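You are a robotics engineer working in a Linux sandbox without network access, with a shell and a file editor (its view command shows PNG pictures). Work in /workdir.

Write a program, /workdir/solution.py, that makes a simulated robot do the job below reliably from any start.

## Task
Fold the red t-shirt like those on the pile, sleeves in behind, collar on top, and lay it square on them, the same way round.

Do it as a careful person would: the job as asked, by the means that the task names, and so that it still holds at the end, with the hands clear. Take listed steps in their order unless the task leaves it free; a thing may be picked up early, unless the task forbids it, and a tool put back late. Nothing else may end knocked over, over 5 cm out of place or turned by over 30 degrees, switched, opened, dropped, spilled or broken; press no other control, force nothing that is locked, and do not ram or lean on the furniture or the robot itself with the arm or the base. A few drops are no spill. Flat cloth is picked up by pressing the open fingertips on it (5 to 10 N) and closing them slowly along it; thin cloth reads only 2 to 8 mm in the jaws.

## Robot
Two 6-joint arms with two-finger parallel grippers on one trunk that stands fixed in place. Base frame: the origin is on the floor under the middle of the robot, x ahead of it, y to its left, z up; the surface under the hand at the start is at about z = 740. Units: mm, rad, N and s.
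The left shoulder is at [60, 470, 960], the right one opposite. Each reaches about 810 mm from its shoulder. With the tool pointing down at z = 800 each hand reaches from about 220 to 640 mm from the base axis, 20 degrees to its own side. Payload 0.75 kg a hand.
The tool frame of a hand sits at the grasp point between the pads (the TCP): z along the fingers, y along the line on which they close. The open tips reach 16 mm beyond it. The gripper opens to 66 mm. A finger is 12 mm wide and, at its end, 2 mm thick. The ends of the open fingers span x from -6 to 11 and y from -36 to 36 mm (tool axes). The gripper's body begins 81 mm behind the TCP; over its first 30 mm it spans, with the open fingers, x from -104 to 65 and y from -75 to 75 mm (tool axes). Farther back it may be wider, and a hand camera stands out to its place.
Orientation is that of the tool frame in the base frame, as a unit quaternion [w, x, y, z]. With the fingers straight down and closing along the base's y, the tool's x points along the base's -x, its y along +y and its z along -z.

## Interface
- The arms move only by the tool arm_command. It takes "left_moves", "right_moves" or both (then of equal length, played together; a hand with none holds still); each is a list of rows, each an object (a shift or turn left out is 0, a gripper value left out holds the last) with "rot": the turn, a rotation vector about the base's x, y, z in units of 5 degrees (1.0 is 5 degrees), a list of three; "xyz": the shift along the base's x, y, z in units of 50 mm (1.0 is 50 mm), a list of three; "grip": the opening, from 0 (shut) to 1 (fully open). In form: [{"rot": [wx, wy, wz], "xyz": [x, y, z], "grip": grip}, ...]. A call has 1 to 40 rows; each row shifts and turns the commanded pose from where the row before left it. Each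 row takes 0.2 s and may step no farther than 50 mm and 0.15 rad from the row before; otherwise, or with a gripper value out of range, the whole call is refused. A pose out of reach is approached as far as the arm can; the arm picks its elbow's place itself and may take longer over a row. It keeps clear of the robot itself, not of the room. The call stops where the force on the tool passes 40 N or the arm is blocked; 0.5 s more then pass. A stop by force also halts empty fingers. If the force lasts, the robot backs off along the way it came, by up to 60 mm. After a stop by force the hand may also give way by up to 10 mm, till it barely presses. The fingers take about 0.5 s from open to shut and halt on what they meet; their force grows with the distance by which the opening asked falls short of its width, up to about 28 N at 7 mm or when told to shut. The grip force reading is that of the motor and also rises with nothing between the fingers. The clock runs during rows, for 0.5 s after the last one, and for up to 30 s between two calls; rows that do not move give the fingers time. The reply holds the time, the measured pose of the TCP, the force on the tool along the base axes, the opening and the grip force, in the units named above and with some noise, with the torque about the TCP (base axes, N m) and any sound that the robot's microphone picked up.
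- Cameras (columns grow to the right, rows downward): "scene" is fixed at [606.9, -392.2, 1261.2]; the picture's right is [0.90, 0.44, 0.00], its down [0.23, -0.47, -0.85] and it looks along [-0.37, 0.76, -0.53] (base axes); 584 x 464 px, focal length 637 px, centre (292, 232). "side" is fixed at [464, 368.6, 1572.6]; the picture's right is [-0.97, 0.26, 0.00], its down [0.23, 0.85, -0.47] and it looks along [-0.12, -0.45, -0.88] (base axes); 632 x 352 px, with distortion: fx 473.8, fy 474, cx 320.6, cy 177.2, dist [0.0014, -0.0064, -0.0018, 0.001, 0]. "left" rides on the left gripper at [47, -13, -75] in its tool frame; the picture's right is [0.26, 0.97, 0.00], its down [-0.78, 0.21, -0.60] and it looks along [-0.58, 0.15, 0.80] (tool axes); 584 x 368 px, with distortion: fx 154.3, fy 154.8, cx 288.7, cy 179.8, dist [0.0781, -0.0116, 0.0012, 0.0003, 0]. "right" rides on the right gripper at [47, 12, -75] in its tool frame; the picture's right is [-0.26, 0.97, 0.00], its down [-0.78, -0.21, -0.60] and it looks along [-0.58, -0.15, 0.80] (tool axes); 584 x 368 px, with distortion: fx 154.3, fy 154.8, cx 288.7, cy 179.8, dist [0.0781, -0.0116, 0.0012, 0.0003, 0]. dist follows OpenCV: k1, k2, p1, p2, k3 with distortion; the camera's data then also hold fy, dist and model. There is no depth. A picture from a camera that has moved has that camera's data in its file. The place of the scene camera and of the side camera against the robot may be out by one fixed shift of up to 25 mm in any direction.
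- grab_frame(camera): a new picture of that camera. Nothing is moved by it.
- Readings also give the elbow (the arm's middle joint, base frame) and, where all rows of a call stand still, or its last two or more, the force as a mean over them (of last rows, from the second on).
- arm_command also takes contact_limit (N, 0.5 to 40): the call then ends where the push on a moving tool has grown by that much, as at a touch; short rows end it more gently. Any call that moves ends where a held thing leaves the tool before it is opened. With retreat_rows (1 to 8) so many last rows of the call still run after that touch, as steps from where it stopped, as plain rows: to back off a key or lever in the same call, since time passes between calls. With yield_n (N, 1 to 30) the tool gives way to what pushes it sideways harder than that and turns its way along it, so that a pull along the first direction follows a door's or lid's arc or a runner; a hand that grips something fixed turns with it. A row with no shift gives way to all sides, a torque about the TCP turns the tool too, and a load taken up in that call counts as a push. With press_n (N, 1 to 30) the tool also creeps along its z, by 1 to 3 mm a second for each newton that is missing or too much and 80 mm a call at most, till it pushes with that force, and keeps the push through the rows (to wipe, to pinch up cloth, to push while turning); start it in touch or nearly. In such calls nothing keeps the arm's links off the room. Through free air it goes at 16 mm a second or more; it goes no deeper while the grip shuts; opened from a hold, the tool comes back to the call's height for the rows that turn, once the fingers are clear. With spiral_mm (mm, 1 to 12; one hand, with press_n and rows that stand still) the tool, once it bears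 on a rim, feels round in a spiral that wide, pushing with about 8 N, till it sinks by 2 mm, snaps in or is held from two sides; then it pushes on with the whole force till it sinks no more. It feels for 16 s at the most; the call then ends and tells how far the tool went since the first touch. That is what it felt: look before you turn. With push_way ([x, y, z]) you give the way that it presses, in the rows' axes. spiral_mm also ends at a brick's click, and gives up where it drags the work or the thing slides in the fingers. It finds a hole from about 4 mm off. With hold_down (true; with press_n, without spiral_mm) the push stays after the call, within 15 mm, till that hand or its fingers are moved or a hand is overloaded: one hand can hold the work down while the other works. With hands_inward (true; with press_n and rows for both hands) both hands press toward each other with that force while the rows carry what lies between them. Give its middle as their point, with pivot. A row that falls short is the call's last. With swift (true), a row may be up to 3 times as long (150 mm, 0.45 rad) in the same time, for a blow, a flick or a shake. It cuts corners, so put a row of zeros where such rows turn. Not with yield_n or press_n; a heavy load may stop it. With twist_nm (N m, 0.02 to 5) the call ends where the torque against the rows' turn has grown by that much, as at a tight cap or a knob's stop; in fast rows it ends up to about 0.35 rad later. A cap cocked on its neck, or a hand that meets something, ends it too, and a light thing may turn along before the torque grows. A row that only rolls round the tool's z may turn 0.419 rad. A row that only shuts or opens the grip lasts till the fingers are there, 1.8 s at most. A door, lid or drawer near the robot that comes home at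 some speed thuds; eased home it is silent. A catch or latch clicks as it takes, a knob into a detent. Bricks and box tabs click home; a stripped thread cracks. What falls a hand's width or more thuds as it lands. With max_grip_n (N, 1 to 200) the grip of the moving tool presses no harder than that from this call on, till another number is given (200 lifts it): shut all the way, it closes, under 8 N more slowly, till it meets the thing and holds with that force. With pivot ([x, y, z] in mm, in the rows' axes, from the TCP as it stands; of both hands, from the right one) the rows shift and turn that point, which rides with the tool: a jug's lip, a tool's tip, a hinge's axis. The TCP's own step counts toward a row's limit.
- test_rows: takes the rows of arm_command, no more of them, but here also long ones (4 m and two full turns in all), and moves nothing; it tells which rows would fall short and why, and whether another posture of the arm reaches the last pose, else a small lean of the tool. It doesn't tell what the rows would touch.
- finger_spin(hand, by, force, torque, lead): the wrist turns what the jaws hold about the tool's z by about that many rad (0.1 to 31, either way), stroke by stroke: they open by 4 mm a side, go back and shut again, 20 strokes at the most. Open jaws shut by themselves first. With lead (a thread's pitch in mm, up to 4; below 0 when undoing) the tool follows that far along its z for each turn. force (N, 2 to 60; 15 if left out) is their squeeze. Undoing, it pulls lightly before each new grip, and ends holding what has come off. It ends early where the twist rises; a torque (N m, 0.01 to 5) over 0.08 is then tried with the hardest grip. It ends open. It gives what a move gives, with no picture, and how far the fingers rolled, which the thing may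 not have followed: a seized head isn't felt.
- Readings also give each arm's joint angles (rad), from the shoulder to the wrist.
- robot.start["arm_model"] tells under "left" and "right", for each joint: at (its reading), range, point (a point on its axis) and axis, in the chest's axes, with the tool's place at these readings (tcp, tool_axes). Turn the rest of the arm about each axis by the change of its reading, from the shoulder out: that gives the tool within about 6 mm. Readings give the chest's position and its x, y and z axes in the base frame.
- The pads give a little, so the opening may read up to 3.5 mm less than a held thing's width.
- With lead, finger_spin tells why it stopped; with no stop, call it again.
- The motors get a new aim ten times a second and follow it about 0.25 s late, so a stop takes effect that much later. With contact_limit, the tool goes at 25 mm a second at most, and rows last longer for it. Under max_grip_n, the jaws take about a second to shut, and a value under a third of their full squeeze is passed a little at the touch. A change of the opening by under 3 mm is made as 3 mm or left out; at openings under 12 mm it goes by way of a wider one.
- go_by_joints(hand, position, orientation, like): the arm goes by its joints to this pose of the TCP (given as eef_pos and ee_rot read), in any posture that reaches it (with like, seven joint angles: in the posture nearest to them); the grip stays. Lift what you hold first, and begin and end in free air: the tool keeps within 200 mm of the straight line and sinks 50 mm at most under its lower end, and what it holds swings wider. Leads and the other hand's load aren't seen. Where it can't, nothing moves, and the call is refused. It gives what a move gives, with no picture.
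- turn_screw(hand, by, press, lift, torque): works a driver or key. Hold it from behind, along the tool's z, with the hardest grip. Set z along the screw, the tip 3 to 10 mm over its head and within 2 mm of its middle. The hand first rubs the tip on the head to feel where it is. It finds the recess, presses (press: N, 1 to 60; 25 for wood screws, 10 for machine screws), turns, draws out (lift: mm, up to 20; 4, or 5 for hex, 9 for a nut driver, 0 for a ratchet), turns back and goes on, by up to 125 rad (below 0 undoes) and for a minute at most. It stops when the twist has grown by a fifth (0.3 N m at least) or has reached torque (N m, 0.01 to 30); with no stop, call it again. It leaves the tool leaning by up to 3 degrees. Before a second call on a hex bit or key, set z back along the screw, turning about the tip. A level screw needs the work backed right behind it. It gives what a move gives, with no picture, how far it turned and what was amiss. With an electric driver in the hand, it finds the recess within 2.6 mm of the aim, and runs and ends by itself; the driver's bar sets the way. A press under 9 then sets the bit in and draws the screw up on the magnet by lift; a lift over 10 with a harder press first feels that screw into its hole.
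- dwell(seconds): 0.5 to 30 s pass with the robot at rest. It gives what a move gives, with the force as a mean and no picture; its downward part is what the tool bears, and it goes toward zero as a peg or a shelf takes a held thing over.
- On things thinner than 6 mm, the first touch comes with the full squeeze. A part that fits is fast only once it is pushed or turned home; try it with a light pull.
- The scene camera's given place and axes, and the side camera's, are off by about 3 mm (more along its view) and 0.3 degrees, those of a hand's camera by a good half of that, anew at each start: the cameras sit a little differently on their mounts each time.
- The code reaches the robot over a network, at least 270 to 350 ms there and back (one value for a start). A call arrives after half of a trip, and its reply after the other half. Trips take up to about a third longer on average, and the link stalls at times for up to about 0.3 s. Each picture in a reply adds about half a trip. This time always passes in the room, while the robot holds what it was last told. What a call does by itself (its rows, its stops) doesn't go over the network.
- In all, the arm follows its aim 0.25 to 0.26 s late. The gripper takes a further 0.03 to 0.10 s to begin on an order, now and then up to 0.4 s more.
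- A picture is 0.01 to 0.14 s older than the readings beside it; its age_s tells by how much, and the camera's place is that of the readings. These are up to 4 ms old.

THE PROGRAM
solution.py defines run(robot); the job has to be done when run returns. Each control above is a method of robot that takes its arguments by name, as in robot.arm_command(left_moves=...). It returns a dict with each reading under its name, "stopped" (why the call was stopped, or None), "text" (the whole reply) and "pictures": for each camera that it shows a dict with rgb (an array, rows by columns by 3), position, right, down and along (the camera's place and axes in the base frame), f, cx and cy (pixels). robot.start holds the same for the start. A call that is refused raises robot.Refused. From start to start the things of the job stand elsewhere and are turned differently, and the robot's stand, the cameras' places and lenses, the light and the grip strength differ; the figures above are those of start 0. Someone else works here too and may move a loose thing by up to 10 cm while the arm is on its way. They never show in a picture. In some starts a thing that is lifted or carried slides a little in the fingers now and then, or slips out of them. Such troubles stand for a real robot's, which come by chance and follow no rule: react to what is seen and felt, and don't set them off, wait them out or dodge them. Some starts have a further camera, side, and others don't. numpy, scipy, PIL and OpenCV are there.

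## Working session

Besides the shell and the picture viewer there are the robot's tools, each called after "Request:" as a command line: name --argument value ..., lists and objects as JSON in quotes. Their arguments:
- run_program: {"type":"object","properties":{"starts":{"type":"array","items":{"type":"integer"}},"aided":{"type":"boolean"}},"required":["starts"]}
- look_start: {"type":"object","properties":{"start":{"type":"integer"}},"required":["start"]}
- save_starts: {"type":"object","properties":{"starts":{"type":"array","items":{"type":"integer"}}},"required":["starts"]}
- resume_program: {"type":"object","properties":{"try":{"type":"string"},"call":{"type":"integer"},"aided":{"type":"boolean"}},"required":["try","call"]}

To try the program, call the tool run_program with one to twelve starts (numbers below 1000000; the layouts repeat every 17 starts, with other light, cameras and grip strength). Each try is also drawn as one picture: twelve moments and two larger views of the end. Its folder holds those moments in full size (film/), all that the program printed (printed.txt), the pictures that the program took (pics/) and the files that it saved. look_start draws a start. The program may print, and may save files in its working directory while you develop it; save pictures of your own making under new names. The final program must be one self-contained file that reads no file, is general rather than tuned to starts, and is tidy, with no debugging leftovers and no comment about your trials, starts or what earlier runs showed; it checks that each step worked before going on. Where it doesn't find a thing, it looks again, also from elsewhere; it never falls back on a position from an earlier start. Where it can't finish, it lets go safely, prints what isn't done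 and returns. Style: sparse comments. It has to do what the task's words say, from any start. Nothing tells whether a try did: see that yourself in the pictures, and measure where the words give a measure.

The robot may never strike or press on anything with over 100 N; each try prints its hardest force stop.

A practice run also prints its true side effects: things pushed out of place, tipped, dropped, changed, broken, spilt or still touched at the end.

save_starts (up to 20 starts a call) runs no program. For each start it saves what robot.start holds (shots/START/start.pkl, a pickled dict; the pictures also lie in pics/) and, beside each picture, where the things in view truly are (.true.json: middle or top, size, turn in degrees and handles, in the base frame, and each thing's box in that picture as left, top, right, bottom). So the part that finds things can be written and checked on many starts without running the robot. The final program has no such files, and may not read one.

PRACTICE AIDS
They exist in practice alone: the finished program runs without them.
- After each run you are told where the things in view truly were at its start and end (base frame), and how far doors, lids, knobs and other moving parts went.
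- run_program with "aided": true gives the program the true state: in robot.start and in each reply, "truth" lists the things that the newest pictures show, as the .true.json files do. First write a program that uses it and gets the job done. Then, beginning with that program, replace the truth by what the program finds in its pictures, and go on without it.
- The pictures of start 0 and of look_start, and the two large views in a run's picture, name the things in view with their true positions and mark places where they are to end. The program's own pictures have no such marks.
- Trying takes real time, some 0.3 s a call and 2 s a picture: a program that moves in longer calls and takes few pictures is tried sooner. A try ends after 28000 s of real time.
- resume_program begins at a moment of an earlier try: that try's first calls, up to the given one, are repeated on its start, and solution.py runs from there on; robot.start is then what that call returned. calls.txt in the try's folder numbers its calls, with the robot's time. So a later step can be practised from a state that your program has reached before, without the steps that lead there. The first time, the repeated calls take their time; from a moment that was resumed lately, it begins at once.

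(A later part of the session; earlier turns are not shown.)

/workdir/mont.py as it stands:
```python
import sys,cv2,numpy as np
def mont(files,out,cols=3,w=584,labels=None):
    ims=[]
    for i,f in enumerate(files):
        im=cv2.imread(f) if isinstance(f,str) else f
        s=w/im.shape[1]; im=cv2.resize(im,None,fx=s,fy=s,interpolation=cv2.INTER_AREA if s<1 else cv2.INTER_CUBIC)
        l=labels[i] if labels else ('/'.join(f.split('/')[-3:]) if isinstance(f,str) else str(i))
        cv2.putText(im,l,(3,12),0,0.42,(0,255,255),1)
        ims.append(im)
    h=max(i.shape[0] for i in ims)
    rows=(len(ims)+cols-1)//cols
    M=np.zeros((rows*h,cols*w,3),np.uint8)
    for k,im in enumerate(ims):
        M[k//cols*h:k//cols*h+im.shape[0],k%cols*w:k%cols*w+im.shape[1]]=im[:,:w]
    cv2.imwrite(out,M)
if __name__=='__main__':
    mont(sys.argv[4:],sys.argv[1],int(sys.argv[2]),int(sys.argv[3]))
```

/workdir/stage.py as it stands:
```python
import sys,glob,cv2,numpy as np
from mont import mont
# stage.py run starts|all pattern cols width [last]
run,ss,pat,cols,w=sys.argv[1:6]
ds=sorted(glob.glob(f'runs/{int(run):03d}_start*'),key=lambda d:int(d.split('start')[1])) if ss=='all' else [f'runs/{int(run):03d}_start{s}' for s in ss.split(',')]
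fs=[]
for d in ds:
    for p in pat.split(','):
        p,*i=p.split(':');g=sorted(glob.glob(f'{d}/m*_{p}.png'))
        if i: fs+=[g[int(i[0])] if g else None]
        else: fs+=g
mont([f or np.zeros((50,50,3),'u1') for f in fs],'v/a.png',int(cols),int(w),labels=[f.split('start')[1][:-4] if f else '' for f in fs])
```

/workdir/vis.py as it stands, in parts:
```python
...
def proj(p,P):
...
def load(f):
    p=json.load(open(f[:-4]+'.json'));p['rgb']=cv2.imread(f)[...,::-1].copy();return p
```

Request:
run_program --starts '[0,1,2,3,4,5,6,7,8,9,11,12]' --aided true

```text
start 0: the program ran to its end; ended at 188 s after 91 calls; force stops 0; side effects: none; picture: runs/010_start0/film.png
truly, at the start (base frame, mm): red t-shirt middle [514.0, 132.0, 742.0], its own corners (two of the hem, then the upper outer ends) [[226.0, 266.0, 742.0], [290.0, -93.0, 743.0], [687.0, -117.0, 743.0], [591.0, 424.0, 743.0]], the middle of its top edge [735.0, 170.0, 742.0], 100% lying open; folded red t-shirt middle [463.0, 547.0, 771.0], turned -72.0 degrees; folded red t-shirt middle [473.0, 560.0, 750.0], turned -74.0 degrees
truly, at the end (base frame, mm): red t-shirt middle [464.0, 533.0, 786.0], its own corners (two of the hem, then the upper outer ends) [[491.0, 657.0, 791.0], [581.0, 467.0, 750.0], [598.0, 499.0, 741.0], [502.0, 568.0, 787.0]], the middle of its top edge [527.0, 667.0, 791.0], 29% lying open; folded red t-shirt middle [472.0, 584.0, 750.0], turned -79.0 degrees; folded red t-shirt middle [466.0, 612.0, 771.0], turned -88.0 degrees

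start 1: the program ran to its end; ended at 175 s after 91 calls; force stops 0; side effects: none; picture: runs/010_start1/film.png
truly, at the start (base frame, mm): red t-shirt middle [514.0, 132.0, 742.0], its own corners (two of the hem, then the upper outer ends) [[226.0, 266.0, 742.0], [290.0, -93.0, 743.0], [687.0, -117.0, 743.0], [591.0, 424.0, 743.0]], the middle of its top edge [735.0, 170.0, 742.0], 100% lying open; folded red t-shirt middle [402.0, 564.0, 771.0], turned -78.0 degrees; folded red t-shirt middle [413.0, 577.0, 750.0], turned -81.0 degrees
truly, at the end (base frame, mm): red t-shirt middle [451.0, 594.0, 790.0], its own corners (two of the hem, then the upper outer ends) [[499.0, 666.0, 780.0], [549.0, 567.0, 760.0], [501.0, 651.0, 800.0], [527.0, 671.0, 768.0]], the middle of its top edge [543.0, 581.0, 748.0], 27% lying open; folded red t-shirt middle [402.0, 565.0, 771.0], turned -78.0 degrees; folded red t-shirt middle [413.0, 577.0, 750.0], turned -81.0 degrees

start 2: the program ran to its end; ended at 193 s after 91 calls; force stops 0; side effects: none; picture: runs/010_start2/film.png
truly, at the start (base frame, mm): red t-shirt middle [514.0, 132.0, 742.0], its own corners (two of the hem, then the upper outer ends) [[226.0, 266.0, 742.0], [290.0, -93.0, 743.0], [687.0, -117.0, 743.0], [591.0, 424.0, 743.0]], the middle of its top edge [735.0, 170.0, 742.0], 100% lying open; folded red t-shirt middle [375.0, 581.0, 771.0], turned -83.0 degrees; folded red t-shirt middle [387.0, 590.0, 750.0], turned -86.0 degrees
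truly, at the end (base frame, mm): red t-shirt middle [387.0, 559.0, 792.0], its own corners (two of the hem, then the upper outer ends) [[464.0, 629.0, 794.0], [491.0, 505.0, 783.0], [453.0, 596.0, 787.0], [435.0, 582.0, 786.0]], the middle of its top edge [502.0, 585.0, 770.0], 27% lying open; folded red t-shirt middle [374.0, 591.0, 771.0], turned -82.0 degrees

start 3: the program ran to its end; ended at 205 s after 90 calls; force stops 0; side effects: none; picture: runs/010_start3/film.png
truly, at the start (base frame, mm): red t-shirt middle [514.0, 132.0, 742.0], its own corners (two of the hem, then the upper outer ends) [[226.0, 266.0, 742.0], [290.0, -93.0, 743.0], [687.0, -117.0, 743.0], [591.0, 424.0, 743.0]], the middle of its top edge [735.0, 170.0, 742.0], 100% lying open; folded red t-shirt middle [411.0, 574.0, 771.0], turned -89.0 degrees; folded red t-shirt middle [420.0, 577.0, 750.0], turned -92.0 degrees
truly, at the end (base frame, mm): red t-shirt middle [439.0, 603.0, 795.0], its own corners (two of the hem, then the upper outer ends) [[528.0, 681.0, 772.0], [534.0, 566.0, 782.0], [485.0, 662.0, 797.0], [480.0, 598.0, 786.0]], the middle of its top edge [547.0, 616.0, 745.0], 25% lying open; folded red t-shirt middle [411.0, 574.0, 771.0], turned -89.0 degrees; folded red t-shirt middle [420.0, 577.0, 750.0], turned -92.0 degrees

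start 4: the program ran to its end; ended at 176 s after 88 calls; force stops 0; side effects: none; picture: runs/010_start4/film.png
truly, at the start (base frame, mm): red t-shirt middle [514.0, 132.0, 742.0], its own corners (two of the hem, then the upper outer ends) [[226.0, 266.0, 742.0], [290.0, -93.0, 743.0], [687.0, -116.0, 743.0], [591.0, 424.0, 743.0]], the middle of its top edge [734.0, 171.0, 742.0], 100% lying open; folded red t-shirt middle [417.0, 566.0, 771.0], turned -93.0 degrees; folded red t-shirt middle [426.0, 566.0, 750.0], turned -96.0 degrees
truly, at the end (base frame, mm): red t-shirt middle [418.0, 568.0, 796.0], its own corners (two of the hem, then the upper outer ends) [[526.0, 650.0, 784.0], [524.0, 511.0, 787.0], [481.0, 586.0, 796.0], [470.0, 566.0, 786.0]], the middle of its top edge [535.0, 564.0, 782.0], 26% lying open; folded red t-shirt middle [418.0, 580.0, 771.0], turned -93.0 degrees

start 5: the program ran to its end; ended at 199 s after 94 calls; force stops 0; side effects: none; picture: runs/010_start5/film.png
truly, at the start (base frame, mm): red t-shirt middle [514.0, 132.0, 742.0], its own corners (two of the hem, then the upper outer ends) [[226.0, 266.0, 742.0], [290.0, -93.0, 743.0], [687.0, -117.0, 743.0], [591.0, 424.0, 743.0]], the middle of its top edge [735.0, 170.0, 742.0], 100% lying open; folded red t-shirt middle [503.0, 555.0, 771.0], turned -70.0 degrees; folded red t-shirt middle [511.0, 567.0, 750.0], turned -72.0 degrees
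truly, at the end (base frame, mm): red t-shirt middle [490.0, 557.0, 798.0], its own corners (two of the hem, then the upper outer ends) [[585.0, 629.0, 787.0], [608.0, 517.0, 789.0], [508.0, 641.0, 801.0], [534.0, 531.0, 788.0]], the middle of its top edge [595.0, 612.0, 785.0], 24% lying open; folded red t-shirt middle [496.0, 581.0, 771.0], turned -75.0 degrees

start 6: the program ran to its end; ended at 165 s after 82 calls; force stops 0; side effects: none; picture: runs/010_start6/film.png
truly, at the start (base frame, mm): red t-shirt middle [514.0, 132.0, 742.0], its own corners (two of the hem, then the upper outer ends) [[226.0, 266.0, 742.0], [290.0, -93.0, 743.0], [687.0, -117.0, 743.0], [591.0, 424.0, 743.0]], the middle of its top edge [735.0, 170.0, 742.0], 100% lying open; folded red t-shirt middle [401.0, 537.0, 771.0], turned -71.0 degrees; folded red t-shirt middle [410.0, 549.0, 750.0], turned -74.0 degrees
truly, at the end (base frame, mm): red t-shirt middle [395.0, 521.0, 793.0], its own corners (two of the hem, then the upper outer ends) [[471.0, 598.0, 793.0], [507.0, 503.0, 775.0], [428.0, 591.0, 797.0], [436.0, 514.0, 795.0]], the middle of its top edge [493.0, 559.0, 783.0], 24% lying open; folded red t-shirt middle [409.0, 554.0, 750.0], turned -74.0 degrees; folded red t-shirt middle [387.0, 591.0, 771.0], turned -76.0 degrees

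start 7: the program ran to its end; ended at 210 s after 102 calls; force stops 0; side effects: none; picture: runs/010_start7/film.png
truly, at the start (base frame, mm): red t-shirt middle [514.0, 132.0, 742.0], its own corners (two of the hem, then the upper outer ends) [[226.0, 266.0, 742.0], [290.0, -93.0, 743.0], [687.0, -117.0, 743.0], [591.0, 424.0, 743.0]], the middle of its top edge [735.0, 170.0, 742.0], 100% lying open; folded red t-shirt middle [450.0, 574.0, 771.0], turned -92.0 degrees; folded red t-shirt middle [459.0, 576.0, 750.0], turned -94.0 degrees
truly, at the end (base frame, mm): red t-shirt middle [478.0, 601.0, 797.0], its own corners (two of the hem, then the upper outer ends) [[526.0, 652.0, 783.0], [529.0, 548.0, 786.0], [525.0, 648.0, 790.0], [523.0, 556.0, 788.0]], the middle of its top edge [577.0, 587.0, 770.0], 23% lying open; folded red t-shirt middle [450.0, 575.0, 771.0], turned -92.0 degrees; folded red t-shirt middle [459.0, 576.0, 750.0], turned -94.0 degrees

start 8: the program ran to its end; ended at 206 s after 93 calls; force stops 0; side effects: none; picture: runs/010_start8/film.png
truly, at the start (base frame, mm): red t-shirt middle [514.0, 132.0, 742.0], its own corners (two of the hem, then the upper outer ends) [[226.0, 266.0, 742.0], [290.0, -93.0, 743.0], [687.0, -117.0, 743.0], [591.0, 424.0, 743.0]], the middle of its top edge [735.0, 170.0, 742.0], 100% lying open; folded red t-shirt middle [398.0, 556.0, 771.0], turned -89.0 degrees
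truly, at the end (base frame, mm): red t-shirt middle [402.0, 552.0, 802.0], its own corners (two of the hem, then the upper outer ends) [[429.0, 631.0, 789.0], [368.0, 451.0, 741.0], [439.0, 611.0, 790.0], [417.0, 525.0, 782.0]], the middle of its top edge [480.0, 528.0, 783.0], 21% lying open; folded red t-shirt middle [403.0, 597.0, 771.0], turned -93.0 degrees; folded red t-shirt middle [408.0, 571.0, 750.0], turned -92.0 degrees

start 9: the program ran to its end; ended at 212 s after 93 calls; force stops 0; side effects: none; picture: runs/010_start9/film.png
truly, at the start (base frame, mm): red t-shirt middle [514.0, 132.0, 742.0], its own corners (two of the hem, then the upper outer ends) [[226.0, 266.0, 742.0], [290.0, -93.0, 743.0], [687.0, -117.0, 743.0], [591.0, 424.0, 743.0]], the middle of its top edge [735.0, 170.0, 742.0], 100% lying open; folded red t-shirt middle [388.0, 559.0, 771.0], turned -89.0 degrees; folded red t-shirt middle [397.0, 563.0, 750.0], turned -91.0 degrees
truly, at the end (base frame, mm): red t-shirt middle [374.0, 539.0, 797.0], its own corners (two of the hem, then the upper outer ends) [[422.0, 616.0, 786.0], [445.0, 485.0, 781.0], [413.0, 602.0, 792.0], [409.0, 516.0, 787.0]], the middle of its top edge [500.0, 548.0, 788.0], 23% lying open; folded red t-shirt middle [393.0, 594.0, 771.0], turned -95.0 degrees; folded red t-shirt middle [397.0, 570.0, 750.0], turned -93.0 degrees

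start 11: the program ran to its end; ended at 202 s after 93 calls; force stops 0; side effects: none; picture: runs/010_start11/film.png
truly, at the start (base frame, mm): red t-shirt middle [514.0, 132.0, 742.0], its own corners (two of the hem, then the upper outer ends) [[226.0, 266.0, 742.0], [290.0, -93.0, 743.0], [687.0, -117.0, 743.0], [591.0, 424.0, 743.0]], the middle of its top edge [735.0, 170.0, 742.0], 100% lying open; folded red t-shirt middle [417.0, 552.0, 771.0], turned -80.0 degrees; folded red t-shirt middle [428.0, 565.0, 750.0], turned -83.0 degrees
truly, at the end (base frame, mm): red t-shirt middle [402.0, 547.0, 796.0], its own corners (two of the hem, then the upper outer ends) [[452.0, 608.0, 783.0], [449.0, 458.0, 752.0], [456.0, 608.0, 788.0], [439.0, 542.0, 790.0]], the middle of its top edge [506.0, 523.0, 784.0], 24% lying open; folded red t-shirt middle [422.0, 599.0, 771.0], turned -89.0 degrees; folded red t-shirt middle [429.0, 577.0, 750.0], turned -85.0 degrees

start 12: the program ran to its end; ended at 177 s after 82 calls; force stops 0; side effects: none; picture: runs/010_start12/film.png
truly, at the start (base frame, mm): red t-shirt middle [514.0, 132.0, 742.0], its own corners (two of the hem, then the upper outer ends) [[226.0, 266.0, 742.0], [290.0, -93.0, 743.0], [687.0, -117.0, 743.0], [591.0, 424.0, 743.0]], the middle of its top edge [735.0, 170.0, 742.0], 100% lying open; folded red t-shirt middle [533.0, 557.0, 771.0], turned -81.0 degrees; folded red t-shirt middle [545.0, 569.0, 750.0], turned -84.0 degrees
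truly, at the end (base frame, mm): red t-shirt middle [527.0, 557.0, 798.0], its own corners (two of the hem, then the upper outer ends) [[570.0, 614.0, 783.0], [645.0, 490.0, 780.0], [554.0, 596.0, 795.0], [616.0, 566.0, 786.0]], the middle of its top edge [619.0, 547.0, 783.0], 24% lying open; folded red t-shirt middle [532.0, 573.0, 771.0], turned -82.0 degrees
```

```bash
cd /workdir; python3 stage.py 010 all f2:-1,f3:-1,end:0,end:-1 8 240; for s in 0 1 2 3 4 5 6 7 8 9 11 12; do echo == $s; grep -h "TRUTH {'name': 'folded" runs/010_start$s/log.txt | grep 771 | sed "s/.*centre': //; s/, 771.0\], 'yaw'://" | tr '\n' ' '; echo; done
```

```text
== 0
[463.0, 547.0 -72.0} [463.0, 547.0 -72.0} [463.0, 547.0 -72.0} [463.0, 547.0 -72.0} [463.0, 547.0 -72.0} [463.0, 547.0 -72.0} [463.0, 547.0 -72.0} [466.0, 612.0 -88.0} [466.0, 612.0 -88.0} [466.0, 612.0 -88.0} 
== 1
[402.0, 564.0 -78.0} [402.0, 564.0 -78.0} [402.0, 564.0 -78.0} [402.0, 564.0 -78.0} [402.0, 564.0 -78.0} [402.0, 564.0 -78.0} [402.0, 564.0 -78.0} [402.0, 564.0 -78.0} [402.0, 564.0 -78.0} [402.0, 564.0 -78.0} [402.0, 565.0 -78.0} 
== 2
[375.0, 581.0 -83.0} [375.0, 581.0 -83.0} [375.0, 581.0 -83.0} [375.0, 581.0 -83.0} [375.0, 581.0 -83.0} [375.0, 581.0 -83.0} [375.0, 581.0 -83.0} [374.0, 591.0 -82.0} [374.0, 591.0 -82.0} [374.0, 591.0 -82.0} 
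== 3
[411.0, 574.0 -89.0} [411.0, 574.0 -89.0} [411.0, 574.0 -89.0} [411.0, 574.0 -89.0} [411.0, 574.0 -89.0} [411.0, 574.0 -89.0} [411.0, 574.0 -89.0} [411.0, 574.0 -89.0} [411.0, 574.0 -89.0} [411.0, 574.0 -89.0} 
== 4
[417.0, 566.0 -93.0} [417.0, 566.0 -93.0} [417.0, 566.0 -93.0} [417.0, 566.0 -93.0} [417.0, 566.0 -93.0} [417.0, 566.0 -93.0} [417.0, 566.0 -93.0} [418.0, 580.0 -93.0} [418.0, 580.0 -93.0} 
== 5
[503.0, 555.0 -70.0} [503.0, 555.0 -70.0} [503.0, 555.0 -70.0} [503.0, 555.0 -70.0} [503.0, 555.0 -70.0} [503.0, 555.0 -70.0} [503.0, 555.0 -70.0} [496.0, 581.0 -75.0} [496.0, 581.0 -75.0} [496.0, 581.0 -75.0} 
== 6
[401.0, 537.0 -71.0} [401.0, 537.0 -71.0} [401.0, 537.0 -71.0} [401.0, 537.0 -71.0} [401.0, 537.0 -71.0} [401.0, 537.0 -71.0} [401.0, 537.0 -71.0} [401.0, 537.0 -71.0} [387.0, 591.0 -76.0} [387.0, 591.0 -76.0} 
== 7
[450.0, 574.0 -92.0} [450.0, 574.0 -92.0} [450.0, 574.0 -92.0} [450.0, 574.0 -92.0} [450.0, 574.0 -92.0} [450.0, 574.0 -92.0} [450.0, 574.0 -92.0} [450.0, 574.0 -92.0} [450.0, 575.0 -92.0} [450.0, 575.0 -92.0} [450.0, 575.0 -92.0} 
== 8
[398.0, 556.0 -89.0} [398.0, 556.0 -89.0} [398.0, 556.0 -89.0} [398.0, 556.0 -89.0} [398.0, 556.0 -89.0} [398.0, 556.0 -89.0} [398.0, 556.0 -89.0} [398.0, 556.0 -89.0} [403.0, 597.0 -93.0} [403.0, 597.0 -93.0} 
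== 9
[388.0, 559.0 -89.0} [388.0, 559.0 -89.0} [388.0, 559.0 -89.0} [388.0, 559.0 -89.0} [388.0, 559.0 -89.0} [388.0, 559.0 -89.0} [388.0, 559.0 -89.0} [388.0, 559.0 -89.0} [393.0, 594.0 -95.0} [393.0, 594.0 -95.0} 
== 11
[417.0, 552.0 -80.0} [417.0, 552.0 -80.0} [417.0, 552.0 -80.0} [417.0, 552.0 -80.0} [417.0, 552.0 -80.0} [417.0, 552.0 -80.0} [417.0, 552.0 -80.0} [417.0, 552.0 -80.0} [422.0, 599.0 -89.0} [422.0, 599.0 -89.0} 
== 12
[533.0, 557.0 -81.0} [533.0, 557.0 -81.0} [533.0, 557.0 -81.0} [533.0, 557.0 -81.0} [533.0, 557.0 -81.0} [533.0, 557.0 -81.0} [533.0, 557.0 -81.0} [532.0, 573.0 -82.0} [532.0, 573.0 -82.0} 
```

View /workdir/v/a.png

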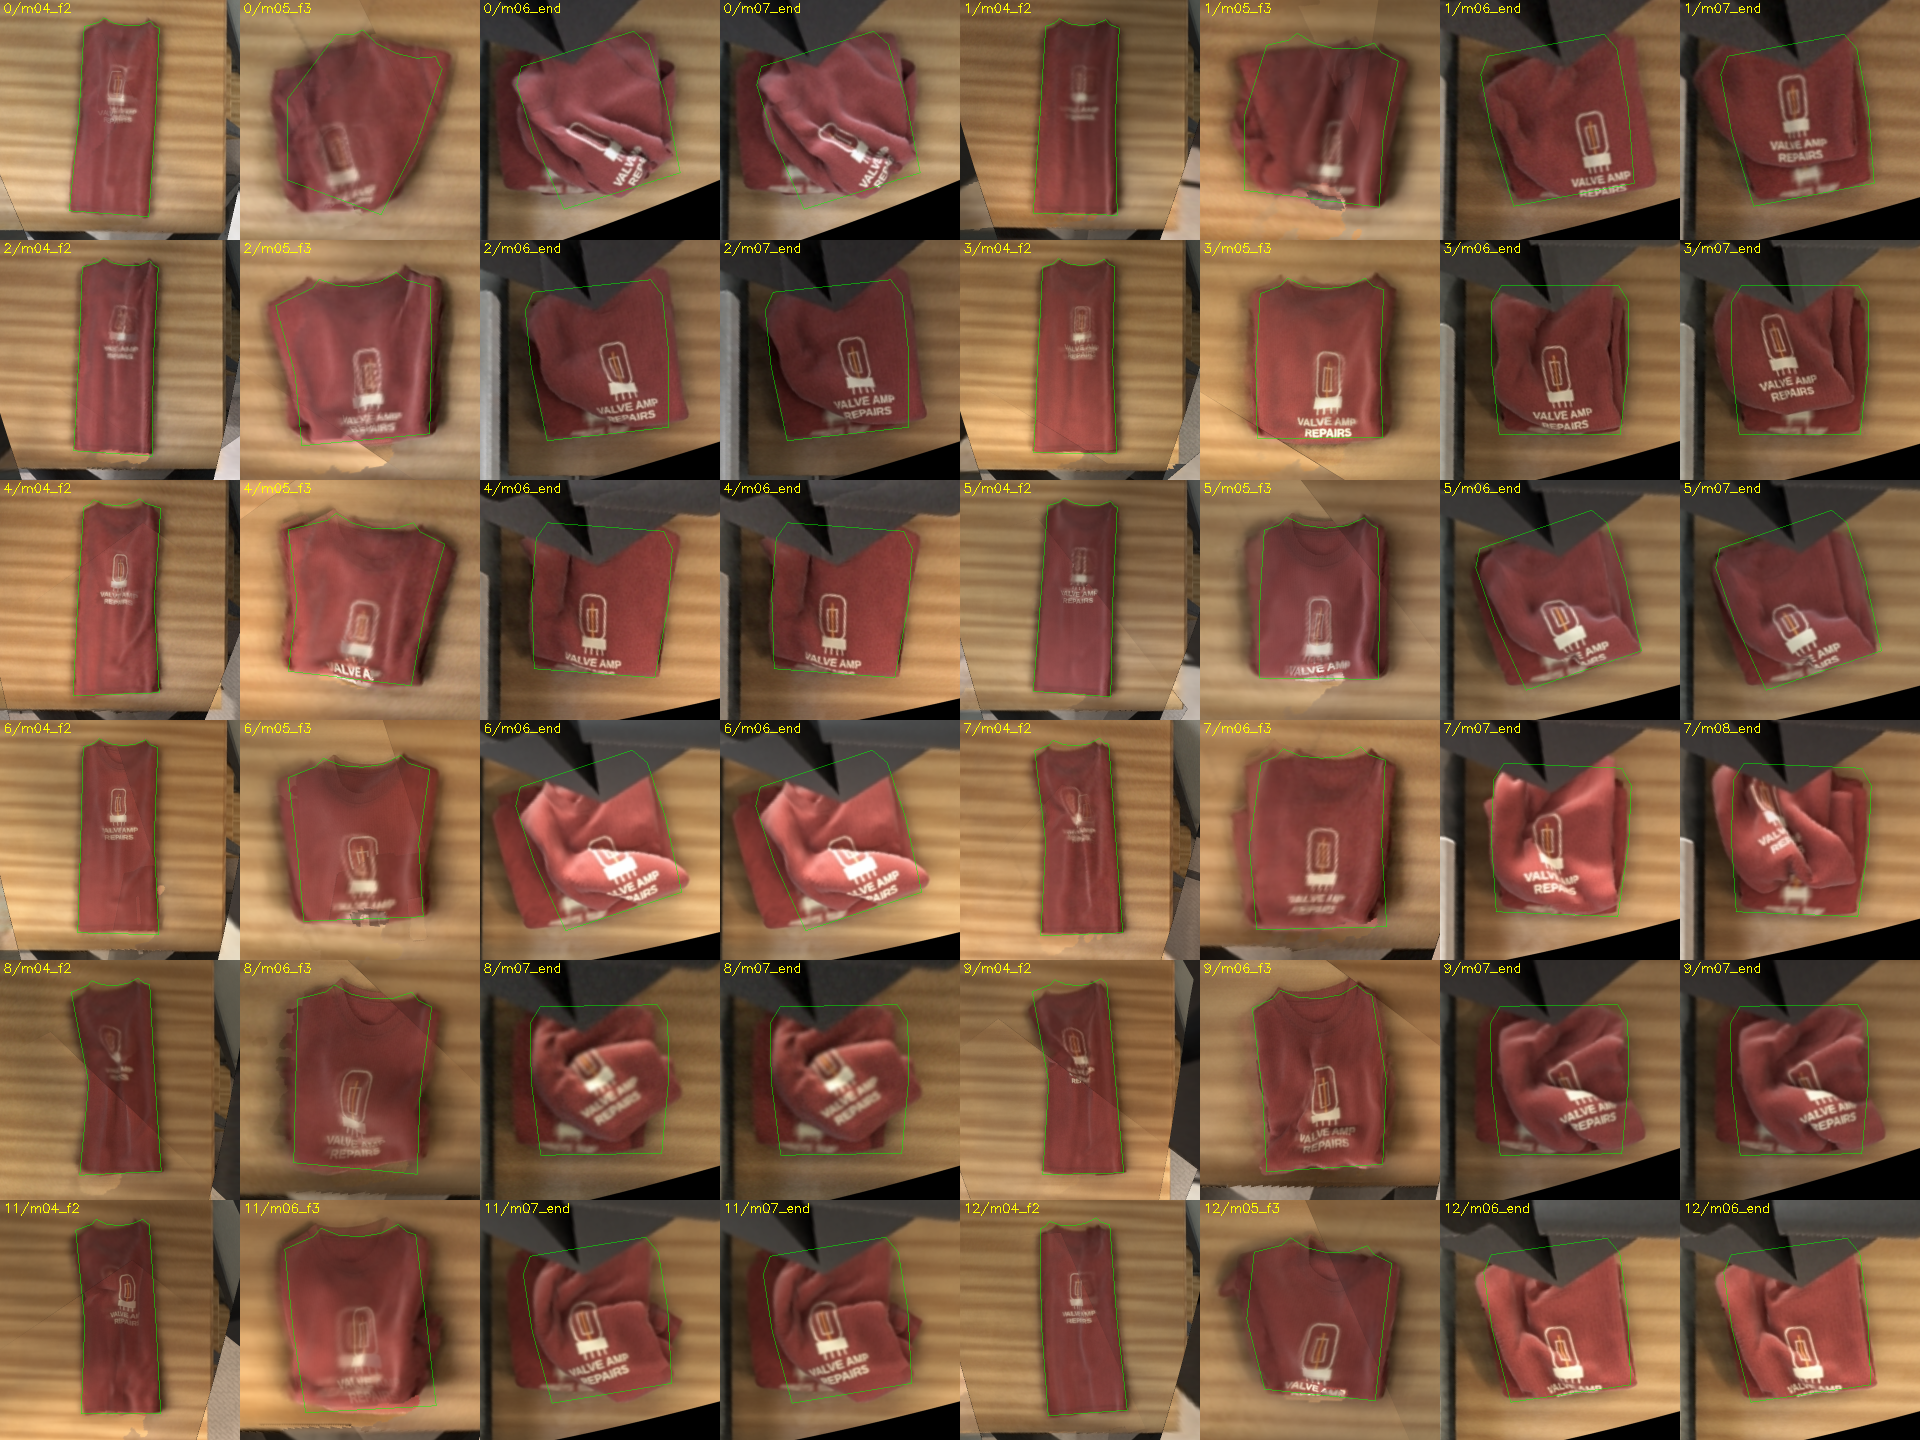

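```bash
cd /workdir; cat > side.py <<'E'
import sys,glob,re,os
from vis import *
from mont import mont
# side.py run starts idxs x y z r [cam]
run,ss,k,x,y,z,r=sys.argv[1:8];cam=sys.argv[8] if len(sys.argv)>8 else 'side';ims=[];lab=[];N=360
for s in ss.split(','):
    P=sorted(glob.glob(f'runs/{int(run):03d}_start{s}/pics/*_{cam}.png'))
    for i in k.split(','):
        g=P[int(i)]
        p=load(g);C=np.array([x,y,z],float);u,v=proj(p,C);R=p['f']*float(r)/np.linalg.norm(C-p['position'])
        M=np.array([[2*R/N,0,u-R],[0,2*R/N,v-R]],float);ims.append(cv2.warpAffine(p['rgb'][...,::-1].copy(),M,(N,N),flags=cv2.INTER_CUBIC|cv2.WARP_INVERSE_MAP));lab.append(s+' '+g[-13:])
mont(ims,'v/a.png',max(len(k.split(',')),4),N,lab)
E
python3 side.py 010 0,2,3,5 -5,-4,-3,-2 420 400 790 300; cp v/a.png v/b.png;  python3 side.py 010 4,6,12,9 -4,-3,-2,-1 420 400 790 300; for s in 3 5 6; do grep -e scoop -e stack -e "look 3" runs/010_start$s/log.txt | cut -c1-200; done
```

```text
LAYOUT 3 {'xone': 1, 'xspeed': 240, 'scoop': (33, -12, 30, 42), 'after': 'stroke'} cams ['scene', 'right', 'left', 'side']
SHIRT look 3 [255.3  32.7   0.1 252.4 104.  106.5  99.5  84.   80.6  85.9] [1.0, 1.0, 0.0] (array([384.5,  42.9,  -0.7]), np.float64(93.40120030138797)) table [ 180.   870.7 -197.9  741.6   -0.3]
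  scoop        t=156.9 real=1273  | l [393.8 136.7 852.6] e[-2.4  6.7  0.7] Fz 1.3 w 65.7 0.0
  scoop        t=158.8 real=1275  | l [397.4 132.2 779.9] e[1.2 2.2 5. ] Fz 1.5 w 65.7 0.0
  scoop        t=162.6 real=1315  | l [398.2  96.5 771.6] e[ 2.6  8.5 -3.3] Fz 9.6 w 65.7 0.6
  scoop        t=165.2 real=1374  | l [396.9 100.8 762.6] e[ 1.1 -2.9 -0.4] Fz 6.0 w 9.9 32.4
  stack        t=169.4 real=1482  | l [418.3 418.6 841.5] e[ -4.3  -1.6 -16.5] Fz -3.7 w 9.5 31.9
  stack        t=173.5 real=1570  | l [425.7 626.  811.8] e[ 2.2 -2.2 -6.2] Fz 2.8 w 9.1 32.0
  stack        t=191.6 real=1699  | l [423.8 586.9 856.1] e[-3.5 -3.3 -5.9] Fz 0.4 w 25.8 0.1
  stack        t=193.2 real=1705  | l [428.9 589.4 818.3] e[ 1.6 -0.8 -1.7] Fz 1.9 w 25.8 0.0
  stack        t=195.6 real=1729  | l [500.6 637.3 810.9] e[-2.  -2.5 -5.1] Fz 4.0 w 26.2 0.0
  stack        t=197.3 real=1744  | l [498.6 637.8 861.5] e[ -4.   -2.  -24.5] Fz -3.1 w 25.8 0.2
SHIRT look 3 [260.   33.9  -0.4 250.2  96.5  97.2  91.5  80.9  82.3  78.8] [0.99, 1.0, 0.0] (array([388.1,  40.1,  -0.8]), np.float64(87.86580153846512)) table [ 184.3  874.4 -198.   742.7   -0.1]
  scoop        t=153.4 real=1099  | l [399.5 127.7 854.7] e[-1.2  2.8  0.6] Fz 1.1 w 66.0 0.0
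  scoop        t=155.1 real=1104  | l [400.9 124.4 780.1] e[ 0.2 -0.5  3. ] Fz 1.6 w 66.0 0.0
  scoop        t=159.1 real=1134  | l [401.7  85.5 771.1] e[ 1.6  5.6 -6. ] Fz 3.7 w 66.0 0.1
  scoop        t=161.8 real=1197  | l [400.3  90.1 761.2] e[-0.  -6.1 -0.7] Fz 4.7 w 9.3 33.4
  stack        t=166.6 real=1308  | l [558.3 411.9 831.9] e[ -4.   -4.  -26.1] Fz -3.7 w 9.0 32.5
  stack        t=171.1 real=1427  | l [496.8 600.6 813.2] e[-0.1 -6.1 -4.8] Fz 4.5 w 8.5 32.2
  stack        t=185.6 real=1521  | l [493.5 547.1 853.4] e[-5.  -5.5 -8.6] Fz 0.2 w 66.0 0.1
  stack        t=187.2 real=1534  | l [501.  549.1 807.2] e[ 2.5 -3.5  1.2] Fz 11.8 w 66.0 0.1
  stack        t=190.0 real=1588  | l [495.5 563.4 806.8] e[  5.1 -12.9   0.8] Fz 8.5 w 65.2 0.0
  stack        t=191.7 real=1621  | l [485.1 570.2 859.9] e[ -5.3  -6.1 -16.1] Fz -3.2 w 66.0 0.0
LAYOUT 6 {'xin': 55, 'xtaut': 7, 'scoop': (47, -12, 38, 45), 'spress': 10} cams ['scene', 'right', 'left', 'side']
SHIRT look 3 [264.6  29.9   2.2 248.9  97.1 102.2 111.5  83.   80.2 100.8] [0.98, 0.99, 0.0] (array([391.7,  42.6,   1.7]), np.float64(95.78494972441007)) table [ 180.5  871.6 -194.9  747.2   -0.4]
  scoop        t=138.8 real=1105  | l [393.5 142.9 855.6] e[-6.5  2.8 -0.2] Fz 1.7 w 66.1 0.1
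  scoop        t=140.4 real=1107  | l [393.5 141.9 778.7] e[-6.5  1.8 -0.1] Fz 2.8 w 66.1 0.1
  scoop        t=144.2 real=1138  | l [396.4  94.7 769.7] e[-5.1  4.6 -9.1] Fz 3.8 w 66.1 0.0
  scoop        t=146.8 real=1199  | l [398.8 103.1 756. ] e[-2.2 -2.5 -4.6] Fz 2.7 w 7.3 17.2
  stack        t=150.9 real=1286  | l [453.6 396.4 838.1] e[ -5.7  -1.4 -19.9] Fz -4.4 w 7.3 16.3
  stack        t=154.9 real=1380  | l [390.1 591.3 814. ] e[-4.1 -2.7 -4. ] Fz 2.7 w 7.0 15.4
```

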